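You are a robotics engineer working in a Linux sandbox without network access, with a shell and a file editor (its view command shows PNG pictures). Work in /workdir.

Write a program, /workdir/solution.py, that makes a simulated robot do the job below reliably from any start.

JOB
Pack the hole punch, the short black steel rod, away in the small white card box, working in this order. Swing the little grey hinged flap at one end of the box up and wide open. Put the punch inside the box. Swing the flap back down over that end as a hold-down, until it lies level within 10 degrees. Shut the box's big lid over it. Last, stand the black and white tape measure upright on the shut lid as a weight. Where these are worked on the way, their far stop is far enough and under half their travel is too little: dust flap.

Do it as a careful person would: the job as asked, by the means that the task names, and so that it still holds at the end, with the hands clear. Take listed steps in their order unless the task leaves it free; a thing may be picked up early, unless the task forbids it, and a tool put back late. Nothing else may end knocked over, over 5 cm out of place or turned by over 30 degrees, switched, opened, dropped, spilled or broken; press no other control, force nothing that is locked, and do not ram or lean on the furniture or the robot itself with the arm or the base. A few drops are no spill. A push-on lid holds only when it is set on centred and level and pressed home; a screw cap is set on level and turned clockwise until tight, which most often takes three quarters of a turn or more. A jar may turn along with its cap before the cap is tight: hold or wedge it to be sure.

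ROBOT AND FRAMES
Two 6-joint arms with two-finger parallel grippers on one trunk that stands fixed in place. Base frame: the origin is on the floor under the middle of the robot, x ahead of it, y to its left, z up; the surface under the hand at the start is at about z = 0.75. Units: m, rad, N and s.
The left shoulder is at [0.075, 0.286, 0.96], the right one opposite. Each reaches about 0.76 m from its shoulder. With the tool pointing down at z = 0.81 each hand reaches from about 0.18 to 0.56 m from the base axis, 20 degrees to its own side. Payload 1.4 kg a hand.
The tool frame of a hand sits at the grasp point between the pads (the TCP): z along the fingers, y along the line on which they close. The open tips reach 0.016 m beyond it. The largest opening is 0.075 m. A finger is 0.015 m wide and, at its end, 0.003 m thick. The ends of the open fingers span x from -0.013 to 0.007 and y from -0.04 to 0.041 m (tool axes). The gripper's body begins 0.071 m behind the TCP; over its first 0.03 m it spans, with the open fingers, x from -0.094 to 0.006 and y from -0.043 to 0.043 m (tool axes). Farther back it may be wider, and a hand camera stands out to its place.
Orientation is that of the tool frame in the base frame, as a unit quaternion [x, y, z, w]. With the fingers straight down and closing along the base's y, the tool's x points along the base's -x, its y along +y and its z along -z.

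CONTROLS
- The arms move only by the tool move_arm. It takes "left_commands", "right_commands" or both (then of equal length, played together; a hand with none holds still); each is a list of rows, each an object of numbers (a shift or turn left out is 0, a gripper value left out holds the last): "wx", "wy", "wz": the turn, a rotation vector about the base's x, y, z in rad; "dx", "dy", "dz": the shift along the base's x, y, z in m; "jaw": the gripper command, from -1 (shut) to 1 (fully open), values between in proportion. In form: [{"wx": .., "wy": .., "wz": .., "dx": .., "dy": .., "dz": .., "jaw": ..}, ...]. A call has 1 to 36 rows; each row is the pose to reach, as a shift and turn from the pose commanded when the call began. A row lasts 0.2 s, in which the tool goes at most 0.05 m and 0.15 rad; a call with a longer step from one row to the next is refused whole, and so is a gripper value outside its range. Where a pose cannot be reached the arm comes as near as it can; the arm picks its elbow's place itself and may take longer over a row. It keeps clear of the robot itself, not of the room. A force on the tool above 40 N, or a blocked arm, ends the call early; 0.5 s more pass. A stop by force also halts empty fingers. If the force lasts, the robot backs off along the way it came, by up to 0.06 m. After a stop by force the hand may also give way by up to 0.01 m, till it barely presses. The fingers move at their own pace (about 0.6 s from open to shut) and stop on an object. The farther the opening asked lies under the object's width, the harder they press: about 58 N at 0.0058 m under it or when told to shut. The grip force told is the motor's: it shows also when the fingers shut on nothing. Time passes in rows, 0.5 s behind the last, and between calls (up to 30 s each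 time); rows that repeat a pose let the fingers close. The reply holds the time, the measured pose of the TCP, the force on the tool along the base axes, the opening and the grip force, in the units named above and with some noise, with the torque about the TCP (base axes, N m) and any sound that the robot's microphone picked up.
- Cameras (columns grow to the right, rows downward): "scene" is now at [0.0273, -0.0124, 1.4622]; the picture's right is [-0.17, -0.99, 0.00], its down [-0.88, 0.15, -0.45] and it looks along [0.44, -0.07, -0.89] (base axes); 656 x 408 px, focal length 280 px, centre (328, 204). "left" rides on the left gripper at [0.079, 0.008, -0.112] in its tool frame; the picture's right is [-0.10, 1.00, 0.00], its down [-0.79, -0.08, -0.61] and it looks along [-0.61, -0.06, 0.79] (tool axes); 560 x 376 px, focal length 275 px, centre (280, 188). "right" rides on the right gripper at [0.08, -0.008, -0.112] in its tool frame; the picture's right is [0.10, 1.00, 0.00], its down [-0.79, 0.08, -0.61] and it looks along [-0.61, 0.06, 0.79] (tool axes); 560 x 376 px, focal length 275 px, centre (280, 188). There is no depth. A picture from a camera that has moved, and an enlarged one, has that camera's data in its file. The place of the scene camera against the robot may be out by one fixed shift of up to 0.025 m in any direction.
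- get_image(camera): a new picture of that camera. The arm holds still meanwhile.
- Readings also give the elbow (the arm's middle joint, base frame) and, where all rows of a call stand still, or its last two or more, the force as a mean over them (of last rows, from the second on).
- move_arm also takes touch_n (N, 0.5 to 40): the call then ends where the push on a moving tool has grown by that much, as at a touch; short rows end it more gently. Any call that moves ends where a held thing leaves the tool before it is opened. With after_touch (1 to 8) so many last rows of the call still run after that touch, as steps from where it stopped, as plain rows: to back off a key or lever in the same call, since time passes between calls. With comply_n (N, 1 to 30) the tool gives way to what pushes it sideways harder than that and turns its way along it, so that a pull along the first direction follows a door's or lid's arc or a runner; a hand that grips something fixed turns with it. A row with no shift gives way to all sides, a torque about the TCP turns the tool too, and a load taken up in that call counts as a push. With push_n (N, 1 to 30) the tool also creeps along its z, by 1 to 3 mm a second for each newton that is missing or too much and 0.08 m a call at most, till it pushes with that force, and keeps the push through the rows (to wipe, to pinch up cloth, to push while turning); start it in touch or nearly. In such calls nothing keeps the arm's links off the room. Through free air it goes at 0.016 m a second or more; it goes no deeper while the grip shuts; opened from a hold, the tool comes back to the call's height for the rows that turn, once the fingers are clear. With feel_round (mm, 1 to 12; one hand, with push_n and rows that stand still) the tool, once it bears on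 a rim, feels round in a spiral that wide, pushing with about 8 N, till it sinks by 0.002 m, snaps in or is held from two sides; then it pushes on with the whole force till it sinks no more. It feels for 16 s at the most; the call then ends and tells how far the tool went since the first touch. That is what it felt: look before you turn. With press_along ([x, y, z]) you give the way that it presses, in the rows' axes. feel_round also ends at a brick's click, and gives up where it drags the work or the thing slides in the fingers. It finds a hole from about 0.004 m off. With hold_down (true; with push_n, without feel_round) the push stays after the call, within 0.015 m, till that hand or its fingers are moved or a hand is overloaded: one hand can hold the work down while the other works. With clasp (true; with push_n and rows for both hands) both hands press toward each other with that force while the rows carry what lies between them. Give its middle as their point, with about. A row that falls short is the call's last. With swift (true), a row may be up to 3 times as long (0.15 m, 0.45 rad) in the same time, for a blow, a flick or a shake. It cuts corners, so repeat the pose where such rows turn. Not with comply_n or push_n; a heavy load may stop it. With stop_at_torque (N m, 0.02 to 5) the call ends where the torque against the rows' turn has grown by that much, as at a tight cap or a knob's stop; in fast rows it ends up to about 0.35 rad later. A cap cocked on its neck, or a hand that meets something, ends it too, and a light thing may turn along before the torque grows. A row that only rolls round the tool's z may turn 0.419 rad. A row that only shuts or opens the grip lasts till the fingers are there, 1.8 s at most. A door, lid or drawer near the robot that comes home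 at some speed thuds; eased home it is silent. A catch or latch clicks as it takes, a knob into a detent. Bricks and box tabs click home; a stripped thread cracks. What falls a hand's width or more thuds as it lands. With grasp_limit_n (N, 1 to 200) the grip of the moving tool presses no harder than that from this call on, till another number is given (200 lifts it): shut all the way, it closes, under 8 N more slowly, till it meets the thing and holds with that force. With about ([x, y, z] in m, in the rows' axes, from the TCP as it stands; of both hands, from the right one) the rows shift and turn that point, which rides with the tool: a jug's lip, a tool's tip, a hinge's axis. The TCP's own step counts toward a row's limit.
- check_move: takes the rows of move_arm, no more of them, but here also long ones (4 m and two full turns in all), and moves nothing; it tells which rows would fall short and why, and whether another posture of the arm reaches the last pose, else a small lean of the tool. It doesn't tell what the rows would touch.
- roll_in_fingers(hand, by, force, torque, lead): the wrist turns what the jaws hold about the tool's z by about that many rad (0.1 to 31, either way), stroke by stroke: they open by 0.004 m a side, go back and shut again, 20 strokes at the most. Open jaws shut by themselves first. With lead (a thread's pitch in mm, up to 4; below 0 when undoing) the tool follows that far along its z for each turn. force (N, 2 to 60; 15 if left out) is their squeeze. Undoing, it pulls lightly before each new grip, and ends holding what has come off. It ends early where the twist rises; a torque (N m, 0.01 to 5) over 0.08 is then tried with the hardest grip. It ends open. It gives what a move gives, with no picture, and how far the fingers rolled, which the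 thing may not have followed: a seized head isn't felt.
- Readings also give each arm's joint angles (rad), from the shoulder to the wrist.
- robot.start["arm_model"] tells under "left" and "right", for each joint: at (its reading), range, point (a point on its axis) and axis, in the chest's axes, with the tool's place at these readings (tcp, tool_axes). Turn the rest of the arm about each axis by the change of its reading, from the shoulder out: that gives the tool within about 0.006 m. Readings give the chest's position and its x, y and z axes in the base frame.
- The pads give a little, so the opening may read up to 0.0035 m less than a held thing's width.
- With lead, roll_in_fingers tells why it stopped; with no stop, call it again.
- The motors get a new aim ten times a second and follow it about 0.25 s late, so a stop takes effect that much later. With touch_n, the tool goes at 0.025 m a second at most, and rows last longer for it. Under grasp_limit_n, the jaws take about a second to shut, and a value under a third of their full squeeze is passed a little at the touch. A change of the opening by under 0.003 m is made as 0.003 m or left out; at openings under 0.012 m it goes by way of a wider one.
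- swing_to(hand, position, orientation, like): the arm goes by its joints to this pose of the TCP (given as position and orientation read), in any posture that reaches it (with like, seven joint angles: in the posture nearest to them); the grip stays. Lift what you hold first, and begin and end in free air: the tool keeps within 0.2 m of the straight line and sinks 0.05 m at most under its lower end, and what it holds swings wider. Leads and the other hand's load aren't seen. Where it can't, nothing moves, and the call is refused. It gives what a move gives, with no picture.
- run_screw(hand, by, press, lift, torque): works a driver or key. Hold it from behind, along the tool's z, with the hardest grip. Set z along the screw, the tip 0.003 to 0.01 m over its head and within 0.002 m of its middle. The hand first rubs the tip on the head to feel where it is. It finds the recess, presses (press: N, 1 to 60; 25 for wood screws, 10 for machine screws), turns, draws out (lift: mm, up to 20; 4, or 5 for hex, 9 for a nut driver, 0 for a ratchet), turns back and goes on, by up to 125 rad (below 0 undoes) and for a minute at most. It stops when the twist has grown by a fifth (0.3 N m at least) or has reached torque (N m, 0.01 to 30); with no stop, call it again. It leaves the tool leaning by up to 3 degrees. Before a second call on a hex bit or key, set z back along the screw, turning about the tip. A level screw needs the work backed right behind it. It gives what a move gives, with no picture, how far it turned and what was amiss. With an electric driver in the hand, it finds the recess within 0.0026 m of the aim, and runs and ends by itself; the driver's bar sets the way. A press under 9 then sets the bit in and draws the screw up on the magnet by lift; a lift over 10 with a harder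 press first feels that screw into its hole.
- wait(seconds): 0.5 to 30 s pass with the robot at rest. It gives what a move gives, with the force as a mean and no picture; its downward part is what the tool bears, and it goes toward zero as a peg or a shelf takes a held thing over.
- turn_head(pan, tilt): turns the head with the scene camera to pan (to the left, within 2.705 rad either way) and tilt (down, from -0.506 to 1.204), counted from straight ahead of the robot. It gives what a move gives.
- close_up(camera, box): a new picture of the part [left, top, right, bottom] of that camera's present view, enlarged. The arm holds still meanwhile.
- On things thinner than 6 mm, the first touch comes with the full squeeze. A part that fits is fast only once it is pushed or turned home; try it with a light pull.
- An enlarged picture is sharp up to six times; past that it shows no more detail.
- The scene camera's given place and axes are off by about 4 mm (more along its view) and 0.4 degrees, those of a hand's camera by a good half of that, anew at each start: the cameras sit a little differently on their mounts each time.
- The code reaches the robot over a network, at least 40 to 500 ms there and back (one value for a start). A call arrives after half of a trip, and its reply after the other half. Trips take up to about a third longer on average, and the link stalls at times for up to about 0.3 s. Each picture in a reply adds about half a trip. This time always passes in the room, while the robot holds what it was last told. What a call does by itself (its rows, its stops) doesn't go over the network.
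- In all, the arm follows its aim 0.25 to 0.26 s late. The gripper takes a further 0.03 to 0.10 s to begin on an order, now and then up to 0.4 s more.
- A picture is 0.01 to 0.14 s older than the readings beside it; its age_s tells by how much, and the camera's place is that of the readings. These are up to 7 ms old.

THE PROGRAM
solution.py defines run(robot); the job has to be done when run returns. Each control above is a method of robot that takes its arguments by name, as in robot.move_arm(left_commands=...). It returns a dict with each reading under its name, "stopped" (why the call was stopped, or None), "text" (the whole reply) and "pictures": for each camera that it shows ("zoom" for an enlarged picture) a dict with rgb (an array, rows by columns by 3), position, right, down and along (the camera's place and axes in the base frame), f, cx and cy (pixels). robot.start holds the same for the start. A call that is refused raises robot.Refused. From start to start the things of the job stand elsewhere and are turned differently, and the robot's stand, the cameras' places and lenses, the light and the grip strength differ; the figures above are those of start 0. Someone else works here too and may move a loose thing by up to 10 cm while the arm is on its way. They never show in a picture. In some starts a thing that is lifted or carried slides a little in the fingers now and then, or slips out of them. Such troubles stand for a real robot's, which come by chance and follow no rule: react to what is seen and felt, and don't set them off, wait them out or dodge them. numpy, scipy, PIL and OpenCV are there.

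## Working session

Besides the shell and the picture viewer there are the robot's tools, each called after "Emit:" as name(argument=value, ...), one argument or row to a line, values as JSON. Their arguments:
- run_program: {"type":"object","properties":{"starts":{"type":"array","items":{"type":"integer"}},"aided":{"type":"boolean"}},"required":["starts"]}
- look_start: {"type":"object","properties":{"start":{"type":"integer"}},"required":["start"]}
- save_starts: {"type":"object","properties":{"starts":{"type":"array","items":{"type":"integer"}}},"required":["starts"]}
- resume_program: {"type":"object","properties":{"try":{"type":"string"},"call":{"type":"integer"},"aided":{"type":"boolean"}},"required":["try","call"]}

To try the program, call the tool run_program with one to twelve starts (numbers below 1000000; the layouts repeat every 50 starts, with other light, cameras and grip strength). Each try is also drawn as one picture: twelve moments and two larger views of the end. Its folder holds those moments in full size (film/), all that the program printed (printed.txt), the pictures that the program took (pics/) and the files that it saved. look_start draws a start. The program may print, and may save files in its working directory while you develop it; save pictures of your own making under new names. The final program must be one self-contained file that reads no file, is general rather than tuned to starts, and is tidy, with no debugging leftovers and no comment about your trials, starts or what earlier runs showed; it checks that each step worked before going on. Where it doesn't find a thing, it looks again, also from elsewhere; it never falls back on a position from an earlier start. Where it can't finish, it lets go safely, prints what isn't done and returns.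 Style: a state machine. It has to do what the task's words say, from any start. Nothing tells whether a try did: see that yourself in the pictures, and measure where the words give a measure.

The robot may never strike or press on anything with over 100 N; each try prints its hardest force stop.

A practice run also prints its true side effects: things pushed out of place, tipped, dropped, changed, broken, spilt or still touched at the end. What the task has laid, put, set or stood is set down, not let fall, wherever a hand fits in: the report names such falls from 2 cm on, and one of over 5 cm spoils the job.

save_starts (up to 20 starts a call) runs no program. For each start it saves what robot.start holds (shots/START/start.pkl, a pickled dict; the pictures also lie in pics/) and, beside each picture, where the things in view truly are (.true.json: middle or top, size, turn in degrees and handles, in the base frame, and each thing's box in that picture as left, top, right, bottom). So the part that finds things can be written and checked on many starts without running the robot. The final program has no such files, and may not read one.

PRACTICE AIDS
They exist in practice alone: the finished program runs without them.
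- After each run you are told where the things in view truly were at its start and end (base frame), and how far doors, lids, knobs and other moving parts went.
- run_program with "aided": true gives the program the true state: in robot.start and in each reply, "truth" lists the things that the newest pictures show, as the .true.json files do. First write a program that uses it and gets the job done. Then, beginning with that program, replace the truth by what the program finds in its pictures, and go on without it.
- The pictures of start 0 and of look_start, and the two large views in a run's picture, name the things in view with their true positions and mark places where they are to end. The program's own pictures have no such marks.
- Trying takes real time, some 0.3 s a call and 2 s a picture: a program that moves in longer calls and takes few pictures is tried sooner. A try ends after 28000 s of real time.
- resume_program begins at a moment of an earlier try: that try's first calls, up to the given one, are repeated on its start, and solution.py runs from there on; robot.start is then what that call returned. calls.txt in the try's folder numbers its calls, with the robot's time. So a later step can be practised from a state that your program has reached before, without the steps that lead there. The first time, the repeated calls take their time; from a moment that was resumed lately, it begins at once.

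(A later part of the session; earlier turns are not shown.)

```bash
cd /workdir; cat src/a_geom.py src/b_models.py src/c_vision.py
```

```text
"""Pack the hole punch into the card box and weigh its lid down with the tape measure.

A state machine (class Job) works through the steps.  Things are found by fitting
polygon models to edges in the pictures: the head camera tells where they are and
whether a step has worked, and a hand's camera tells where they truly lie against
that hand's fingers just before it touches them.  Units are metres and radians,
except where a name or a comment says degrees.
"""
from collections import Counter, namedtuple
from contextlib import suppress
from enum import Enum, auto
from functools import lru_cache, partial
from itertools import product

import cv2
import numpy as np
from scipy.spatial import cKDTree
from scipy.spatial.transform import Rotation

TABLE_Z = 0.75
X, Y, Z = np.eye(3)


# ------------------------------------------------------------------ geometry

def unit(v):
    return v / np.maximum(np.linalg.norm(v, axis=-1, keepdims=True), 1e-12)


def from_rotvec(v):
    return Rotation.from_rotvec(v).as_matrix()


def to_rotvec(matrix):
    return Rotation.from_matrix(matrix).as_rotvec()


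def turn(axis, degrees):
    return from_rotvec(np.radians(degrees) * axis)


def wrap(degrees, period=360.0):
    return (degrees + period / 2) % period - period / 2


class Pose:
    """A rigid placement: rotation matrix R and position p."""

    def __init__(self, R, p):
        self.R, self.p = np.array(R, float), np.array(p, float)

    def __call__(self, points):
        return np.asarray(points) @ self.R.T + self.p

    def __matmul__(self, other):
        return Pose(self.R @ other.R, self(other.p))

    def inverse(self):
        return Pose(self.R.T, -self.p @ self.R)

    def shifted(self, shift):
        return Pose(self.R, self.p + shift)

    def towards(self, other, part):
        return Pose(from_rotvec(part * to_rotvec(other.R @ self.R.T)) @ self.R,
                    self.p + part * (other.p - self.p))

    def apart(self, other):
        """Distance and angle to another pose."""
        return np.linalg.norm(other.p - self.p), np.linalg.norm(to_rotvec(other.R @ self.R.T))

    @property
    def yaw(self):
        """Heading of the x axis in degrees."""
        return np.degrees(np.arctan2(self.R[1, 0], self.R[0, 0]))

    @property
    def tilt(self):
        """Lean of the z axis in degrees."""
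        return np.degrees(np.arccos(np.clip(self.R[2, 2], -1, 1)))


def upright(yaw, position):
    return Pose(turn(Z, yaw), position)


# ------------------------------------------------------------------ models of the things

# Surface tones, and the kind of picture edge that lies between two of them
# (the first of a pair is the brighter or the warmer one).
GROUND, PRINT, CASE, STEEL, BURR, OUTSIDE, INSIDE, FLAP, WHITE, LIP = range(10)
BRIGHT, WARM, FAINT, RIDGE, SEAM = range(5)
EDGE_KINDS = {**dict.fromkeys(product((OUTSIDE, INSIDE, FLAP, WHITE, LIP), (GROUND, PRINT, CASE, STEEL)), BRIGHT),
              **dict.fromkeys(product((CASE, STEEL), (GROUND,)), WARM),
              **dict.fromkeys(product((OUTSIDE, INSIDE, WHITE, LIP), (FLAP,)), FAINT),
              **dict.fromkeys(product((WHITE, LIP), (OUTSIDE, INSIDE)), SEAM),
              (GROUND, BURR): BRIGHT, (WHITE, LIP): SEAM, (OUTSIDE, INSIDE): RIDGE}


class Contour:
    """Points on a model's visible edges, with the edges' directions and kinds."""

    def __init__(self, points, tangents, kinds, tones):
        self.points, self.tangents, self.kinds, self.tones = points, tangents, kinds, tones

    def __getitem__(self, chosen):
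        return Contour(self.points[chosen], self.tangents[chosen], self.kinds[chosen], self.tones[chosen])

    def __len__(self):
        return len(self.kinds)

    def beside(self, *tones):
        return self[np.isin(self.tones, tones).any(axis=1)]


class Model:
    """Convex flat faces, each given as (corners, tone) or (corners, front tone, back tone)."""

    def __init__(self, faces, spacing):
        polygons = [np.array(face[0], float) for face in faces]
        self.tones = np.array([(face[1], face[-1]) for face in faces])
        self.normals = np.array([unit(np.cross(p[1] - p[0], p[2] - p[1])) for p in polygons])
        self.offsets = np.array([n @ p[0] for n, p in zip(self.normals, polygons)])
        sizes = [len(p) for p in polygons]
        self.first_side = np.cumsum([0] + sizes[:-1])
        self.face_of_side = np.repeat(np.arange(len(faces)), sizes)
        self.corners = np.vstack(polygons)
        ends = np.vstack([np.roll(p, -1, axis=0) for p in polygons])
        self.inward = np.cross(self.normals[self.face_of_side], ends - self.corners)
        self.inward_offsets = np.sum(self.inward * self.corners, axis=1)
        self.centre = (self.corners.min(axis=0) + self.corners.max(axis=0)) / 2
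        self.radius = np.linalg.norm(self.corners - self.centre, axis=1).max()
        _, single = np.unique(np.round(self.corners + ends, 5), axis=0, return_index=True)
        points, tangents = [], []
        for a, b in zip(self.corners[single], ends[single]):
            count = max(1, round(np.linalg.norm(b - a) / spacing))
            points.extend(a + (b - a) * (k + 0.5) / count for k in range(count))
            tangents.extend([unit(b - a)] * count)
        self.points, self.tangents = np.array(points), np.array(tangents)
        self.remembered = {}

    def tones_seen(self, eye, targets):
        """The tone that the eye sees in the direction of each target."""
        rays = targets - eye
        facing = rays @ self.normals.T
        depth = (self.offsets - self.normals @ eye) / np.where(np.abs(facing) < 1e-9, 1e-9, facing)
        inset = depth[:, self.face_of_side] * (rays @ self.inward.T) + (self.inward @ eye - self.inward_offsets)
        hit = np.logical_and.reduceat(inset >= 0, self.first_side, axis=1) & (depth > 0)
        nearest = np.where(hit, depth, np.inf).argmin(axis=1)
        back = (facing[np.arange(len(rays)), nearest] > 0).astype(int)
        return np.where(hit.any(axis=1), self.tones[nearest, back], GROUND)

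    def contour(self, eye):
        """The edges seen from eye (model frame), less those of slivers, directed by their brighter side."""
        across = 0.0003 * unit(np.cross(self.points - eye, self.tangents))
        left, right = self.tones_seen(eye, self.points + across), self.tones_seen(eye, self.points - across)
        kinds, signs = np.full(len(left), -1), np.ones(len(left))
        for (high, low), kind in EDGE_KINDS.items():
            reverse = (left == low) & (right == high)
            kinds[((left == high) & (right == low)) | reverse] = kind
            signs[reverse] = -1
        edges = np.flatnonzero(kinds >= 0)
        for side, tones in ((4, left), (-4, right)):
            edges = edges[self.tones_seen(eye, self.points[edges] + side * across[edges]) == tones[edges]]
        return Contour(self.points, self.tangents * signs[:, None], kinds, np.c_[left, right])[edges]

    def rough_contour(self, eye):
        """A thinned contour of the strong edges, shared between nearby viewpoints."""
        way = eye - self.centre
        key = (*np.round(unit(way) * 9).astype(int), round(2 * np.log(np.linalg.norm(way))))
        if key not in self.remembered:
            contour = self.contour(eye)
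            contour = contour[contour.kinds <= WARM]
            self.remembered[key] = contour[::max(1, len(contour) // 70)]
        return self.remembered[key]


# The box's frame: origin under its middle, x towards the flap's end, y towards the lid's hinge.
HALF_LENGTH, HALF_WIDTH, RIM = 0.070, 0.045, 0.062
FLOOR, LID_TOP = 0.003, 0.065
FLAP_LENGTH, LID_LENGTH = 0.032, 0.0903
LIP_LENGTH, LIP_BEND = 0.020, 35.5
# The tape measure's frame: origin under its middle, y across its flat sides.
TAPE_LENGTH, TAPE_THICKNESS, HUB = 0.072, 0.032, 0.0318 * Z
# The punch's frame: origin in its middle, x towards its point.
PUNCH_LENGTH, PUNCH_RADIUS = 0.095, 0.0055


def flap_frame(degrees):
    """At the flap's hinge; the flap lies along -x."""
    return Pose(turn(Y, degrees), (HALF_LENGTH, 0, RIM))


def lid_frame(degrees):
    """At the lid's hinge; the lid lies along -y."""
    return Pose(turn(X, -degrees), (0, HALF_WIDTH, RIM))


def lip_frame(degrees):
    """At the fold along the lid's free edge; the lip lies along -y."""
    return lid_frame(degrees) @ Pose(turn(X, LIP_BEND), (0, -LID_LENGTH, 0))


def box_faces(flap, lid):
    """The box with its flap and lid at these angles (degrees); None leaves the part out."""
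    a, b = HALF_LENGTH, HALF_WIDTH
    foot = np.array([(a, b, 0), (-a, b, 0), (-a, -b, 0), (a, -b, 0)])
    faces = [(foot, INSIDE)]
    for p, q in zip(foot, np.roll(foot, -1, axis=0)):
        faces.append(([p, q, q + RIM * Z, p + RIM * Z], OUTSIDE, INSIDE))
    faces.append(([(-a - 0.0002, y, z) for y, z in
                   ((-0.031, 0.014), (0.031, 0.014), (0.031, 0.046), (-0.031, 0.046))], PRINT))
    if flap is not None:
        outline = [(0, -0.041, 0), (0, 0.041, 0), (-FLAP_LENGTH, 0.0375, 0), (-FLAP_LENGTH, -0.029, 0)]
        faces.append((flap_frame(flap)(outline), FLAP))
    if lid is not None:
        outline = [(a, 0, 0), (-a, 0, 0), (-a, -LID_LENGTH, 0), (a, -LID_LENGTH, 0)]
        faces.append((lid_frame(lid)(outline), WHITE))
        half = [(0.068, 0, 0), (0.067, -0.6 * LIP_LENGTH, 0), (0.060, -LIP_LENGTH, 0)]
        faces.append((lip_frame(lid)(half + [(-x, y, z) for x, y, z in half[::-1]]), LIP))
    return faces


@lru_cache(maxsize=None)
def box_model(flap, lid):
    return Model(box_faces(flap, lid), 0.004)


def moved(faces, pose):
    return [(pose(corners), *tones) for corners, *tones in faces]


def band(ring, other, tone):
    """The faces that join two rings of corners."""
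    return [([ring[k - 1], ring[k], other[k], other[k - 1]], tone) for k in range(len(ring))]


def tape_faces():
    def at(shape, y):
        return [(x, y, z) for x, z in shape]

    def oblong(half_width, low, high):
        return [(-half_width, low), (half_width, low), (half_width, high), (-half_width, high)]

    radius, half, proud = 0.034, 0.0156, 0.0188
    outline = [(radius * np.cos(t), HUB[2] + radius * np.sin(t)) for t in np.linspace(0, np.pi, 11)]
    outline += [(-0.034, 0), (0.036, 0)]
    disc = [(0.0268 * np.cos(t) - 0.0014, 0.0336 + 0.0268 * np.sin(t)) for t in np.arange(18) * np.pi / 9]
    faces = band(at(outline, half), at(outline, -half), CASE)
    for side in (1, -1):
        faces += [(at(outline, side * half), CASE), (at(disc, side * proud), WHITE)]
        faces += band(at(disc, side * half), at(disc, side * proud), WHITE)
    clip, label = at(oblong(0.011, 0.013, 0.057), proud + 0.0005), at(oblong(0.019, 0.023, 0.044), -proud - 0.0002)
    seat = Pose(turn(Y, 39), HUB)
    button = np.array([(0.010 * np.cos(t), 0.009 * np.sin(t), 0) for t in (np.arange(8) + 0.5) * np.pi / 4])
    top = seat(button + 0.0375 * Z)
    return faces + [(clip, PRINT), (label, PRINT), (top, WHITE)] + band(top, seat(button + 0.032 * Z), WHITE)


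def punch_faces():
    def ring(x, radius):
        return [(x, radius * np.cos(t), radius * np.sin(t)) for t in np.arange(10) * np.pi / 5]

    end = PUNCH_LENGTH / 2
    rings = [ring(-end, 0.008), ring(0.003 - end, 0.0088), ring(0.005 - end, 0.005), ring(0.018, 0.005),
             ring(end - 0.003, 0.002), ring(end, 0.002)]
    faces = [(rings[0], BURR), (rings[-1], WHITE)]
    for near, far, tone in zip(rings, rings[1:], (BURR, BURR, STEEL, STEEL, WHITE)):
        faces += band(near, far, tone)
    return faces


# The tape measure on its foot and on either side: models, each with its pose over the spot under its hub.
RESTS = [upright(0, (0, 0, 0))] + [Pose(R, TAPE_THICKNESS / 2 * Z - R @ HUB) for R in (turn(X, 90), turn(X, -90))]
TAPES = {Model(moved(tape_faces(), rest), 0.004): rest for rest in RESTS}
STANDING_TAPE = next(iter(TAPES))
PUNCH = Model(punch_faces(), 0.003)


# ------------------------------------------------------------------ finding models in pictures

class View:
    """A picture with its camera: log brightness, warmth of colour, and which pixels count."""

    def __init__(self, rgb, camera, f, centre, usable=None):
        self.rgb, self.camera, self.f, self.centre = rgb, camera, f, np.array(centre, float)
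        self.usable = np.ones(rgb.shape[:2], np.uint8) if usable is None else usable
        self.grey = rgb.astype(np.float32).mean(axis=2)
        smooth = cv2.GaussianBlur(rgb.astype(np.float32), (0, 0), 0.9)
        cast = np.median((smooth[::4, ::4] + 1) / (smooth[::4, ::4] + 1).mean(axis=2, keepdims=True), axis=(0, 1))
        logs = np.log(smooth / cast + 15)
        self.warmth = logs[..., 0] - (logs[..., 1] + logs[..., 2]) / 2

    @classmethod
    def of(cls, picture):
        axes = np.column_stack([picture["right"], picture["down"], picture["along"]])
        camera = Pose(from_rotvec(to_rotvec(axes)), picture["position"])
        return cls(np.asarray(picture["rgb"]), camera, picture["f"], (picture["cx"] - 0.5, picture["cy"] - 0.5))

    def pixels(self, points):
        local = (points - self.camera.p) @ self.camera.R
        return self.centre + self.f * local[..., :2] / np.maximum(local[..., 2:], 0.005)

    def depth(self, point):
        return (point - self.camera.p) @ self.camera.R[:, 2]

    def eye(self, pose):
        return (self.camera.p - pose.p) @ pose.R

    def hide(self, points, margin=5):
        """Leave out the part of the picture that the hull of these points covers."""
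        hull = cv2.convexHull(np.clip(self.pixels(points), -8000, 8000).astype(np.int32))
        cv2.fillConvexPoly(self.usable, hull, 0)
        cv2.polylines(self.usable, [hull], True, 0, 2 * margin + 1)

    def counts(self, pixels):
        return sample(self.usable, pixels[None], cv2.BORDER_CONSTANT)[0] > 0

    def redrawn(self, axes, point, pixel_size, half_size):
        """What a camera with other axes would see from the same place, around a point."""
        local = (point - self.camera.p) @ axes
        f = local[2] / pixel_size
        half = np.ceil(np.broadcast_to(half_size, 2) / pixel_size).astype(int)
        centre = half - f * local[:2] / local[2]
        warp = lens(f, centre) @ axes.T @ self.camera.R @ np.linalg.inv(lens(self.f, self.centre))
        shrink = pixel_size * self.f / self.depth(point)
        rgb = cv2.GaussianBlur(self.rgb, (0, 0), 0.4 * shrink) if shrink > 1.2 else self.rgb
        size = tuple(int(n) for n in 2 * half)
        return View(cv2.warpPerspective(rgb.astype(np.float32), warp, size, borderMode=cv2.BORDER_REPLICATE),
                    Pose(axes, self.camera.p), f, centre, cv2.warpPerspective(self.usable, warp, size))

    def outline(self, contour, pose):
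        """Pixels of a contour, and their normals towards the brighter side."""
        pixels = self.pixels(pose(contour.points))
        along = unit(self.pixels(pose(contour.points + 1e-4 * contour.tangents)) - pixels)
        return pixels, np.c_[-along[:, 1], along[:, 0]]

    def edge_maps(self):
        """Per strong kind of edge and per direction, how near each pixel is to such an edge."""
        maps = np.zeros((2, 16, *self.grey.shape), np.float32)
        brightness = np.log(cv2.GaussianBlur(self.grey, (0, 0), 0.7) + 15)
        for kind, channel, typical in ((BRIGHT, brightness, 0.10), (WARM, self.warmth, 0.010)):
            gx, gy = (cv2.Sobel(channel, -1, *order, scale=1 / 8) for order in ((1, 0), (0, 1)))
            size = np.hypot(gx, gy) + 1e-9
            strength = size ** 2 / (size ** 2 + typical ** 2)
            for k, angle in enumerate(np.arange(16) * np.pi / 8):
                agreement = np.maximum((gx * float(np.cos(angle)) + gy * float(np.sin(angle))) / size, 0) ** 6
                spread = cv2.GaussianBlur(cv2.dilate(strength * agreement, np.ones((3, 3))), (0, 0), 0.8)
                maps[kind, k] = np.where(self.usable > 0, spread, 0.3)
            maps[kind] -= 0.8 * cv2.blur(maps[kind].mean(axis=0) * self.usable, (15, 15))
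        maps[WARM] = np.maximum(maps[WARM], 2 * np.roll(maps[BRIGHT], 8, axis=0) - 0.9)
        return maps

    def edge_profiles(self, contour, pixels, normals, reach):
        """Offsets along the normals, and how much it looks like each point's edge at each."""
        offsets = np.arange(-reach - 2, reach + 2.01, 0.5)
        grid = pixels[:, None] + offsets[:, None] * normals[:, None]
        aside = np.c_[normals[:, 1], -normals[:, 0]][:, None]
        grey, warmth = (np.mean([sample(channel, grid + k * aside) for k in (-1.2, 0, 1.2)], axis=0)
                        for channel in (self.grey, self.warmth))
        level = cv2.dilate(grey, np.ones((1, 21)))[:, 4:-4] + 15
        step = (grey[:, 6:-2] - grey[:, 2:-6]) / level
        lasting = np.minimum(step, (grey[:, 8:] - grey[:, :-8]) / level)
        tint = warmth[:, 7:-1] - warmth[:, 1:-7]
        ridge = (grey[:, 4:-4] - np.maximum(grey[:, 8:], grey[:, :-8])) / level
        groove = (np.minimum(grey[:, 8:], grey[:, :-8]) - grey[:, 4:-4]) / level
        seam = np.maximum.reduce([np.abs(step), ridge, groove]).clip(max=0.12)
        answers = np.array([lasting / 0.12, np.maximum(tint / 0.022, -lasting / 0.1 - 1.5),
                            np.abs(step) / 0.06 + tint / 0.04, ridge / 0.04, seam / 0.05])
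        return offsets[4:-4], np.maximum(answers[contour.kinds, np.arange(len(contour))], 0)

    def support(self, contour, pose, reach=1.5):
        """For each point of a contour that is in view, how well the picture bears it out (0 to 1)."""
        if len(contour):
            pixels, normals = self.outline(contour, pose)
            seen = self.counts(pixels)
            if seen.any():
                best = self.edge_profiles(contour[seen], pixels[seen], normals[seen], reach)[1].max(axis=1)
                return best ** 2 / (best ** 2 + 0.5)
        return np.zeros(0)


def lens(f, centre):
    return np.array([[f, 0, centre[0]], [0, f, centre[1]], [0, 0, 1]])


def sample(channel, pixels, border=cv2.BORDER_REPLICATE):
    return cv2.remap(channel, pixels.astype(np.float32), None, cv2.INTER_LINEAR, borderMode=border)


class Fit:
    """A model's pose in a picture; score is the share of its edges found, evidence their surplus over the missing."""

    def __init__(self, view, model, pose):
        contour = model.contour(view.eye(pose))
        support = view.support(contour, pose)
        self.view, self.model, self.pose = view, model, pose
        self.seen = len(support) / max(len(contour), 1)
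        self.evidence = (support - 0.5).sum()
        self.score = support.sum() / max(len(support), 0.3 * len(contour), 1)


def scan(view, guesses, reach, keep):
    """Slide each (model, pose) over the picture by up to reach pixels; give the best few."""
    maps = view.edge_maps()
    windows = np.lib.stride_tricks.sliding_window_view(maps, (2 * reach + 1,) * 2, axis=(2, 3))
    found = []
    for model, pose in guesses:
        contour = model.rough_contour(view.eye(pose))
        pixels, normals = view.outline(contour, pose)
        corner = np.round(pixels).astype(int) - reach
        inside = ((corner >= 0) & (corner < windows.shape[3:1:-1])).all(axis=1)
        bins = np.round(np.arctan2(normals[:, 1], normals[:, 0]) * 8 / np.pi).astype(int) % 16
        total = windows[contour.kinds[inside], bins[inside], corner[inside, 1], corner[inside, 0]].sum(axis=0)
        row, column = np.unravel_index(total.argmax(), total.shape)
        shift = np.array([column - reach, row - reach, 0]) * view.depth(pose(model.centre)) / view.f
        found.append((total.max() / max(len(contour), 1), model, pose.shifted(view.camera.R @ shift)))
    best = []
    for _, model, pose in sorted(found, key=lambda entry: -entry[0]):
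        if all(model is not other or np.any(np.array(pose.apart(place)) > (0.02, 0.4)) for other, place in best):
            best.append((model, pose))
            if len(best) == keep:
                break
    return best


def refine(view, model, pose, slack, expected=None, reaches=(8, 6, 4, 3, 2, 2)):
    """Pull a model onto the picture's edges.

    slack gives how far the pose may stray from the expected one: three shifts
    and three turns (degrees) about the base's axes.
    """
    expected = expected or pose
    stiffness = np.diag(1 / np.r_[slack[:3], np.radians(slack[3:])] ** 2)
    for reach in reaches:
        contour = model.contour(view.eye(pose))
        if len(contour) < 12:
            break
        pixels, normals = view.outline(contour, pose)
        offsets, answers = view.edge_profiles(contour, pixels, normals, reach)
        answers *= sample(view.usable, pixels[:, None] + offsets[:, None] * normals[:, None], cv2.BORDER_CONSTANT)
        peak = (answers * np.exp(-0.5 * (offsets / reach) ** 2)).argmax(axis=1)
        near = answers ** 4 * (np.abs(offsets - offsets[peak, None]) <= 1.5)
        misses = near @ offsets / (near.sum(axis=1) + 1e-9)
        strength = answers[np.arange(len(peak)), peak] ** 2
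        trust = strength / (strength + 1) * np.where(contour.kinds == WARM, 0.3, 0.6)
        points, pivot = pose(contour.points), pose(model.centre)
        nudges = [X, Y, Z] + [np.cross(axis, points - pivot) for axis in (X, Y, Z)]
        slopes = np.column_stack([np.sum((view.pixels(points + 1e-5 * n) - pixels) * normals, axis=1) / 1e-5
                                  for n in nudges])
        stray = np.r_[pivot - expected(model.centre), to_rotvec(pose.R @ expected.R.T)]
        step = np.zeros(6)
        for width in (reach, reach / 2, reach / 3):
            weighted = slopes.T * trust / (1 + ((misses - slopes @ step) / width) ** 2) ** 2
            step = np.linalg.solve(weighted @ slopes + stiffness, weighted @ misses - stiffness @ stray)
        spin = from_rotvec(step[3:])
        pose = Pose(spin @ pose.R, pivot + step[:3] + spin @ (pose.p - pivot))
    return Fit(view, model, pose)


def distinct(fits, least=(0.005, 0.1)):
    """The fits, best first, without those within some distance and angle of a better one."""
    kept = []
    for fit in sorted(fits, key=lambda fit: -fit.evidence):
        if all(np.greater(fit.pose.apart(other.pose), least).any() for other in kept):
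            kept.append(fit)
    return kept


LOOKING_DOWN = np.column_stack([-Y, -X, -Z])
ON_TABLE = (0.03, 0.03, 0.0005, 0.2, 0.2, 20)
STEADY = (0.01, 0.01, 0.006, 0.3, 0.3, 5)


def search_level(view, models, middle, half_size, yaws, pixel_size, keep):
    """Likely places of a thing that stands level within half_size (x, y) of middle."""
    cell = 0.08
    spans = [cell * np.arange(-n, n + 1) for n in np.ceil(np.array(half_size) / cell - 0.5)]
    border = cell / 2 + max(model.radius for model in models) + 0.04
    plan = view.redrawn(LOOKING_DOWN, middle + models[0].centre[2] * Z, pixel_size,
                        np.array([spans[1][-1], spans[0][-1]]) + border)
    turns = [turn(Z, yaw) for yaw in yaws]
    guesses = [(model, Pose(R, middle + (dx, dy, 0))) for model, R, dx, dy in product(models, turns, *spans)]
    return scan(plan, guesses, int(cell / 2 / pixel_size) + 1, keep)


# How far a thing may be from where a hand expects it: across and along the view, in yaw and in tilt (degrees).
Doubt = namedtuple("Doubt", "reach depths yaws slack")
FIRST_SIGHT = Doubt(0.045, (-0.02, -0.01, 0, 0.01, 0.02), (-6, 0, 6), (0.03, 0.03, 0.02, 3, 3, 4))
SECOND_SIGHT = Doubt(0.02, (-0.006, 0, 0.006), (0,), (0.006, 0.006, 0.004, 0.5, 0.5, 0.7))


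def search_near(view, model, expected, doubt):
    """Fit a thing that a hand's camera sees about where it is expected."""
    middle = expected(model.centre)
    along = unit(middle - view.camera.p)
    right = unit(np.cross(view.camera.R[:, 1], along))
    pixel_size = model.radius / 45
    aimed = view.redrawn(np.column_stack([right, np.cross(along, right), along]), middle, pixel_size,
                         1.3 * model.radius + doubt.reach)
    guesses = [(model, Pose(turn(Z, yaw) @ expected.R, expected.p + depth * along))
               for yaw, depth in product(doubt.yaws, doubt.depths)]
    starts = [expected] + [pose for _, pose in scan(aimed, guesses, int(doubt.reach / pixel_size), 3)]
    reaches = (16, 12, 9, 6, 4, 3, 2, 2)
    best = distinct(refine(view, model, pose, doubt.slack, expected, reaches) for pose in starts)[0]
    for nudge in np.random.default_rng(0).normal(size=(24, 6)):
        spin, pivot = from_rotvec(0.01 * doubt.slack[3] * nudge[3:]), best.pose(model.centre)
        start = Pose(spin @ best.pose.R, pivot + spin @ (best.pose.p - pivot) + 0.004 * nudge[:3])
        best = distinct([best, refine(view, model, start, doubt.slack, expected, reaches)])[0]
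    return best
```

```bash
cd /workdir; cat src/d_arm.py src/e_motion.py
```

```text
# ------------------------------------------------------------------ the arm and its gripper

WIDEST = 0.075
TIP = 0.016
LENS = (0.08, 0, -0.112)
DOWN = np.diag([-1.0, 1.0, -1.0])
BENDS = slice(1, 4)


class Linkage:
    """Closed-form kinematics of one arm, in the angles heading, shoulder, elbow, pitch, sway and roll."""

    def __init__(self, model, chest):
        used = [0, 1, 3, 4, 5, 6]
        points, axes = np.array(model["point"])[used] + chest, np.array(model["axis"])[used]
        tool = Pose(from_rotvec(to_rotvec(np.transpose(model["tool_axes"]))), np.add(model["tcp"], chest))
        wrist = points[5] + axes[5] * ((points[4] - points[5]) @ axes[5])
        self.wrist_in_tool = tool.inverse()(wrist)
        self.base = np.r_[points[0, :2], points[1, 2]]
        self.offset = np.linalg.norm(points[1] - self.base)
        self.lengths = np.linalg.norm(np.diff([*points[1:4], wrist], axis=0), axis=1)
        angles = self.angles(tool)
        across = turn(Z, np.degrees(angles[0])) @ Y
        senses = np.sign(np.sum(axes * [Z, across, across, across, np.cross(across, tool.R[:, 2]), tool.R[:, 2]], 1))
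        ends = np.array(model["range"])[used] - np.array(model["at"])[used, None]
        self.low, self.high = np.sort(angles[:, None] + senses[:, None] * ends, axis=1).T
        self.low[2] = max(self.low[2], 0.42)  # A nearly straight arm is far from where it is read.

    def angles(self, pose):
        """The posture for a tool pose; beyond reach, the elbow comes out straight."""
        upper, fore, hand = self.lengths
        wrist = pose(self.wrist_in_tool) - self.base
        heading = np.arctan2(wrist[1], wrist[0])
        cos, sin = np.cos(heading), np.sin(heading)
        axes = np.array([[cos, sin, 0], [-sin, cos, 0], [0, 0, 1]]) @ pose.R
        dip = np.arctan2(axes[0, 2], axes[2, 2]) % (2 * np.pi)
        out = np.hypot(wrist[0], wrist[1]) - self.offset - hand * np.sin(dip)
        up = wrist[2] - hand * np.cos(dip)
        elbow = np.arccos(np.clip((out ** 2 + up ** 2 - upper ** 2 - fore ** 2) / (2 * upper * fore), -1, 1))
        shoulder = np.arctan2(out, up) - np.arctan2(fore * np.sin(elbow), upper + fore * np.cos(elbow))
        return np.array([heading, shoulder, elbow, dip - shoulder - elbow,
                         -np.arcsin(np.clip(axes[1, 2], -1, 1)), np.arctan2(axes[1, 0], axes[1, 1])])

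    def pose(self, angles):
        heading, *bends, sway, roll = angles
        dips = np.cumsum(bends)
        plane = from_rotvec(heading * Z)
        wrist = self.base + plane @ (self.offset + self.lengths @ np.sin(dips), 0, self.lengths @ np.cos(dips))
        R = plane @ Rotation.from_euler("YXZ", (dips[-1], sway, roll)).as_matrix()
        return Pose(R, wrist - R @ self.wrist_in_tool)

    def leeway(self, pose, joints=slice(None)):
        """How far the nearest joint is from its end at this pose; negative when out of reach."""
        angles = self.angles(pose)
        room = np.minimum(angles - self.low, self.high - angles)
        return (room * (1, 1, 0.5, 1, 1, 1) - (0, 0.03, 0, 0.03, 0.3, 0.05))[joints].min()


def pointing(heading, lean=0.0, sway=0.0):
    """Tool orientation: fingers down, camera behind, tipped ahead by lean and to the left by sway (degrees)."""
    return turn(Z, heading) @ turn(X, sway) @ turn(Y, -lean) @ DOWN


def fingertips(R, place, aside=0.0):
    """The tool pose that has the fingers' ends, or the point aside of them along the tool's y, at a place."""
    return Pose(R, place - R @ (0, aside, TIP))


def block(xs, ys, zs):
    return np.array(list(product(xs, ys, zs)), float)


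def gripper_parts(gap):
    """Corners of convex pieces that enclose the gripper, in the tool frame."""
    parts = []
    sections = [(TIP, -0.008, 0.003), (-0.014, -0.036, 0.010), (-0.040, -0.064, 0.021),
                (-0.054, -0.094, 0.028), (-0.078, -0.094, 0.029)]
    for side in (1, -1):
        slices = [block((0.007, back), (side * gap / 2, side * (gap / 2 + thick)), (z,)) for z, back, thick in sections]
        parts += [np.vstack(slices[:2]), np.vstack(slices[1:3]), np.vstack(slices[2:])]
    return parts + [block((-0.094, 0.006), (-0.047, 0.047), (-0.068, -0.101)),
                    block((-0.080, -0.008), (-0.036, 0.036), (-0.101, -0.200)),
                    block((-0.020, 0.080), (-0.014, 0.014), (-0.115, -0.130)),
                    block((0.068, 0.104), (-0.022, 0.022), (-0.104, -0.140))]


class Bulk:
    """The room that a gripper takes up, along with the corners of what it holds (tool frame)."""

    WAYS = np.unique(np.round(unit(np.vstack([[way for way in product(range(-2, 3), repeat=3) if any(way)],
                                              block((0,), (1, -1), (0.23, 0.42))])), 6), axis=0).astype(np.float32)

    def __init__(self, gap, *load):
        parts = gripper_parts(gap) + list(load)
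        self.corners = np.vstack(parts)
        self.extents = np.array([(part @ self.WAYS.T).max(axis=0) for part in parts], np.float32)

    def underside(self, tool):
        return tool(self.corners)[:, 2].min()

    def trunk_clearance(self, tool):
        """About the distance to the robot's own crossbeam and to the shoulder posts that stand on it."""
        x, y, z = tool(self.corners).T
        beam = np.maximum(x - 0.170, z - 0.856)
        posts = np.maximum(np.hypot(x - 0.06, np.abs(y) - 0.3) - 0.062, z - 0.976)
        return min(beam.min(), posts.min())

    def clearance(self, tool, points, enough):
        """Distance to the nearest of some points, up to enough."""
        local = ((points - tool.p) @ tool.R).astype(np.float32)
        near = (local > self.corners.min(axis=0) - enough) & (local < self.corners.max(axis=0) + enough)
        along = self.WAYS @ local[near.all(axis=1)].T
        return min(float((along - extent[:, None]).max(axis=0).min(initial=enough)) for extent in self.extents)


def surface_points(faces, spacing=0.006):
    """Points along the edges of faces, and sparser ones across them."""
    points = []
    for corners, *_ in faces:
        corners = np.array(corners, float)
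        middle = corners.mean(axis=0)
        for scale, step in ((1, spacing), (0.7, 3 * spacing), (0.35, 3 * spacing)):
            ring = middle + scale * (corners - middle)
            for a, b in zip(ring, np.roll(ring, -1, axis=0)):
                points.append(np.linspace(a, b, int(np.linalg.norm(b - a) / step) + 1, endpoint=False))
    return np.vstack(points)


@lru_cache(maxsize=None)
def box_points(flap, lid):
    return surface_points([face for face in box_faces(flap, lid) if face[1] not in (INSIDE, PRINT)])


# ------------------------------------------------------------------ moving and looking

TRAVEL, NEAR, CAREFUL, CREEP = 0.18, 0.12, 0.07, 0.03
SAFE_Z = TABLE_Z + 0.19


class Setback(Exception):
    """A step did not go as planned."""


class Link:
    """The robot, with its newest readings."""

    def __init__(self, robot):
        self.robot, self.readings = robot, robot.start

    def call(self, control, **arguments):
        try:
            reply = getattr(self.robot, control)(**arguments)
        except self.robot.Refused as refusal:
            raise Setback(f"{control} was refused: {refusal}") from refusal
        if "left_position" in reply:
            self.readings = reply
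        return reply


class Arm:
    """One arm.  Poses are true ones: the readings' error, as last seen, is taken out."""

    def __init__(self, link, side, rest):
        self.link, self.side, self.rest = link, side, rest
        start = link.robot.start
        self.linkage = Linkage(start["arm_model"][side], start["chest position"])
        self.command = self.reading
        self.skew, self.shift, self.trim = np.zeros((3, 3))
        self.load, self.largest_error, self.tried = None, 0.056, []

    @property
    def holding(self):
        return self.load is not None and self.gap > 0.004

    @property
    def reading(self):
        readings = self.link.readings
        return Pose(Rotation.from_quat(readings[f"{self.side}_orientation"]).as_matrix(),
                    readings[f"{self.side}_position"])

    @property
    def gap(self):
        return self.link.readings[f"{self.side}_finger_gap"]

    @property
    def pose(self):
        return self.corrected(self.reading)

    @property
    def aim(self):
        return self.corrected(self.command.shifted(-self.trim))

    def ease(self, path):
        """Up to 1 for a path well within reach; less for one that this arm has tried before."""
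        repeats = sum(np.less(path[0].apart(pose), (0.025, 0.2)).all() for pose in self.tried)
        return min(min(self.linkage.leeway(pose) for pose in path) / 0.16, 1) * 0.8 ** repeats

    def plane(self, pose):
        """The axes of the arm's own upright plane, in which its skew stays about the same."""
        return from_rotvec(self.linkage.angles(pose)[0] * Z)

    def corrected(self, pose):
        return Pose(from_rotvec(self.plane(pose) @ self.skew) @ pose.R, pose.p + self.shift)

    def as_command(self, pose):
        return Pose(from_rotvec(-self.plane(pose) @ self.skew) @ pose.R, pose.p - self.shift + self.trim)

    def learn(self, true_pose):
        """Take note of where the tool truly is."""
        self.shift = true_pose.p - self.reading.p
        self.skew = to_rotvec(true_pose.R @ self.reading.R.T) @ self.plane(self.reading)

    def send(self, commands, gap=None, **options):
        """Play commanded poses, one to a row.  Gives the reason if the arm stopped early."""
        for first in range(0, len(commands), 24):
            batch, rows = commands[first:first + 24], []
            for pose in batch:
                change = np.r_[pose.p - self.command.p, to_rotvec(pose.R @ self.command.R.T)]
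                rows.append(dict(zip(("dx", "dy", "dz", "wx", "wy", "wz"), change.tolist())))
                if gap is not None:
                    rows[-1]["jaw"] = float(np.clip(2 * gap / WIDEST - 1, -1, 1))
            reply = self.link.call("move_arm", **{f"{self.side}_commands": rows}, **options)
            reason = reply["stopped"] or next((key for key in reply if "out of reach" in key), None)
            self.command = self.reading if reason else batch[-1]
            if reason:
                self.trim = np.zeros(3)
                return reason
        return None

    def steps(self, path, speed):
        """Rows that pass along a path of true poses at an even speed."""
        poses = [self.command] + [self.within_reach(self.as_command(pose), margin=-0.02) for pose in path]
        lengths = [max(np.divide(a.apart(b), (0.2 * speed, min(0.12, speed)))) + 1e-6 for a, b in zip(poses, poses[1:])]
        marks = np.r_[0, np.cumsum(lengths)]
        places = np.interp(np.linspace(0, marks[-1], int(marks[-1]) + 2)[1:-1], marks, np.arange(len(poses)))
        return [poses[int(k)].towards(poses[int(k) + 1], k % 1) for k in places] + [poses[-1]]

    def follow(self, path, speed=CAREFUL, gap=None):
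        reason = self.send(self.steps(path, speed), gap)
        if reason:
            raise Setback(f"the {self.side} arm stopped: {reason}")

    def settle(self, target, within=0.003):
        """Work off the lag of the soft joints, in free air."""
        for _ in range(3):
            lag = target.p - self.pose.p
            if np.linalg.norm(lag) < within:
                break
            self.trim = np.clip(self.trim + 0.7 * lag, -0.025, 0.025)
            self.follow([target])

    def set_gap(self, gap):
        self.send([self.command] * 4, gap)

    def lower(self, target):
        """Go down step by step to where something should be met, till the soft arm lags; then ease off."""
        self.trim[2], free_lag = 0, 0.002
        for height in np.arange(0.02, -0.03, -0.004):
            self.follow([target.shifted(height * Z)], CREEP)
            lag = self.reading.p[2] - self.command.p[2]
            if self.pose.p[2] > target.p[2] + 0.01:
                free_lag = min(lag, 0.006)
            print('  lower', round(1000 * height), round(1000 * (self.pose.p[2] - target.p[2]), 1), round(1000 * lag, 1), self.link.readings[f"{self.side}_force"][2])
            if lag > free_lag + 0.008:
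                break
        self.follow([Pose(target.R, (*target.p[:2], self.pose.p[2]))])

    def within_reach(self, pose, pivot=None, margin=0.1):
        """The pose, tipped outwards about a point (else its TCP) as far as the wrist needs."""
        pivot = pose.p if pivot is None else pivot
        across, options = self.plane(pose) @ Y, []
        for lean in range(0, 62, 2):
            tip = turn(across, -lean)
            options.append(Pose(tip @ pose.R, pivot + tip @ (pose.p - pivot)))
            if self.linkage.leeway(options[-1], BENDS) > margin:
                break
        return max(options, key=lambda option: self.linkage.leeway(option, BENDS))

    def travel(self, goal, gap=None, obstacles=None):
        """Go to a pose: high above everything on the table, or low and over the given points."""
        bulk = Bulk(self.gap, self.load) if self.holding else Bulk(WIDEST)

        def is_clear(pose):
            if bulk.trunk_clearance(pose) < 0.015:
                return False
            if obstacles is None:
                return bulk.underside(pose) > SAFE_Z
            return bulk.underside(pose) > TABLE_Z + 0.02 and bulk.clearance(pose, obstacles, 0.03) > 0.022

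        def column(pose):
            poses = [pose]
            while not is_clear(poses[-1]):
                poses.append(self.within_reach(pose.shifted(0.01 * len(poses) * Z)))
            return poses

        up, down = column(self.aim), [pose for pose in column(goal)[::-1] if bulk.trunk_clearance(pose) > 0.005]
        postures = np.linspace(self.linkage.angles(up[-1]), self.linkage.angles(down[0]), 24)
        across = [column(self.linkage.pose(angles))[-1] for angles in postures[1:-1]]
        self.follow(up + across + down, TRAVEL if obstacles is None else NEAR, gap)

    def park(self):
        if self.aim.apart(self.rest)[0] > 0.06:
            self.travel(self.rest)
        self.skew, self.shift, self.trim = np.zeros((3, 3))

    def look(self):
        """A picture from the hand's camera, with the gripper and its load left out."""
        view = View.of(self.link.call("get_image", camera=self.side)["pictures"][self.side])
        view.camera = self.pose @ self.reading.inverse() @ view.camera
        for part in gripper_parts(self.gap)[:7] + [self.load] * self.holding:
            view.hide(self.pose(part))
        return view

    def align(self, model, pose, doubt):
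        """See a thing whose pose is known, learn from it where the tool truly is, and give the correction."""
        fit = search_near(self.look(), model, pose, doubt)
        print('  align', self.side, (1000 * (fit.pose.p - pose.p)).round(1), np.degrees(to_rotvec(fit.pose.R @ pose.R.T)).round(1), round(fit.score, 2), round(fit.seen, 2), keep=(fit, pose, doubt))
        if fit.score < 0.6 or fit.pose.apart(pose)[0] > self.largest_error:
            self.largest_error += 0.008
            raise Setback(f"the {self.side} hand does not see the thing where it was")
        before = self.pose
        self.learn(pose @ fit.pose.inverse() @ before)
        return before.apart(self.pose)[0]

    def close_in(self, model, pose, hover, obstacles):
        """Come to a pose over a thing, looking and correcting until the hand sees that it is there."""
        self.align(model, pose, FIRST_SIGHT)
        self.travel(hover, obstacles=obstacles)
        for _ in range(4):
            correction = self.align(model, pose, SECOND_SIGHT)
            self.follow([hover])
            if correction < 0.005:
                self.settle(hover)
                return
        raise Setback(f"the thing under the {self.side} hand is not seen in one place")


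class Head:
    """The head camera, turned to the table."""

    def __init__(self, link):
        self.link, self.angles, self.overview, self.height_error = link, None, None, 0.0

    def view_of(self, picture):
        view = View.of(picture)
        view.camera = view.camera.shifted(-self.height_error * Z)
        return view

    def look(self, pan, tilt):
        if (pan, tilt) != self.angles:
            self.link.call("turn_head", pan=pan, tilt=tilt)
            self.angles = pan, tilt
        self.overview = self.view_of(self.link.call("get_image", camera="scene")["pictures"]["scene"])
        return self.overview

    def close_up(self, point, radius):
        size = np.array(self.overview.grey.shape[::-1])
        half = np.clip(radius * self.overview.f / self.overview.depth(point), 16, size[1] / 2) * size / size[1]
        middle = np.clip(self.overview.pixels(point), half, size - half)
        box = [int(n) for n in np.r_[middle - half, middle + half]]
        return self.view_of(self.link.call("close_up", camera="scene", box=box)["pictures"]["zoom"])
```

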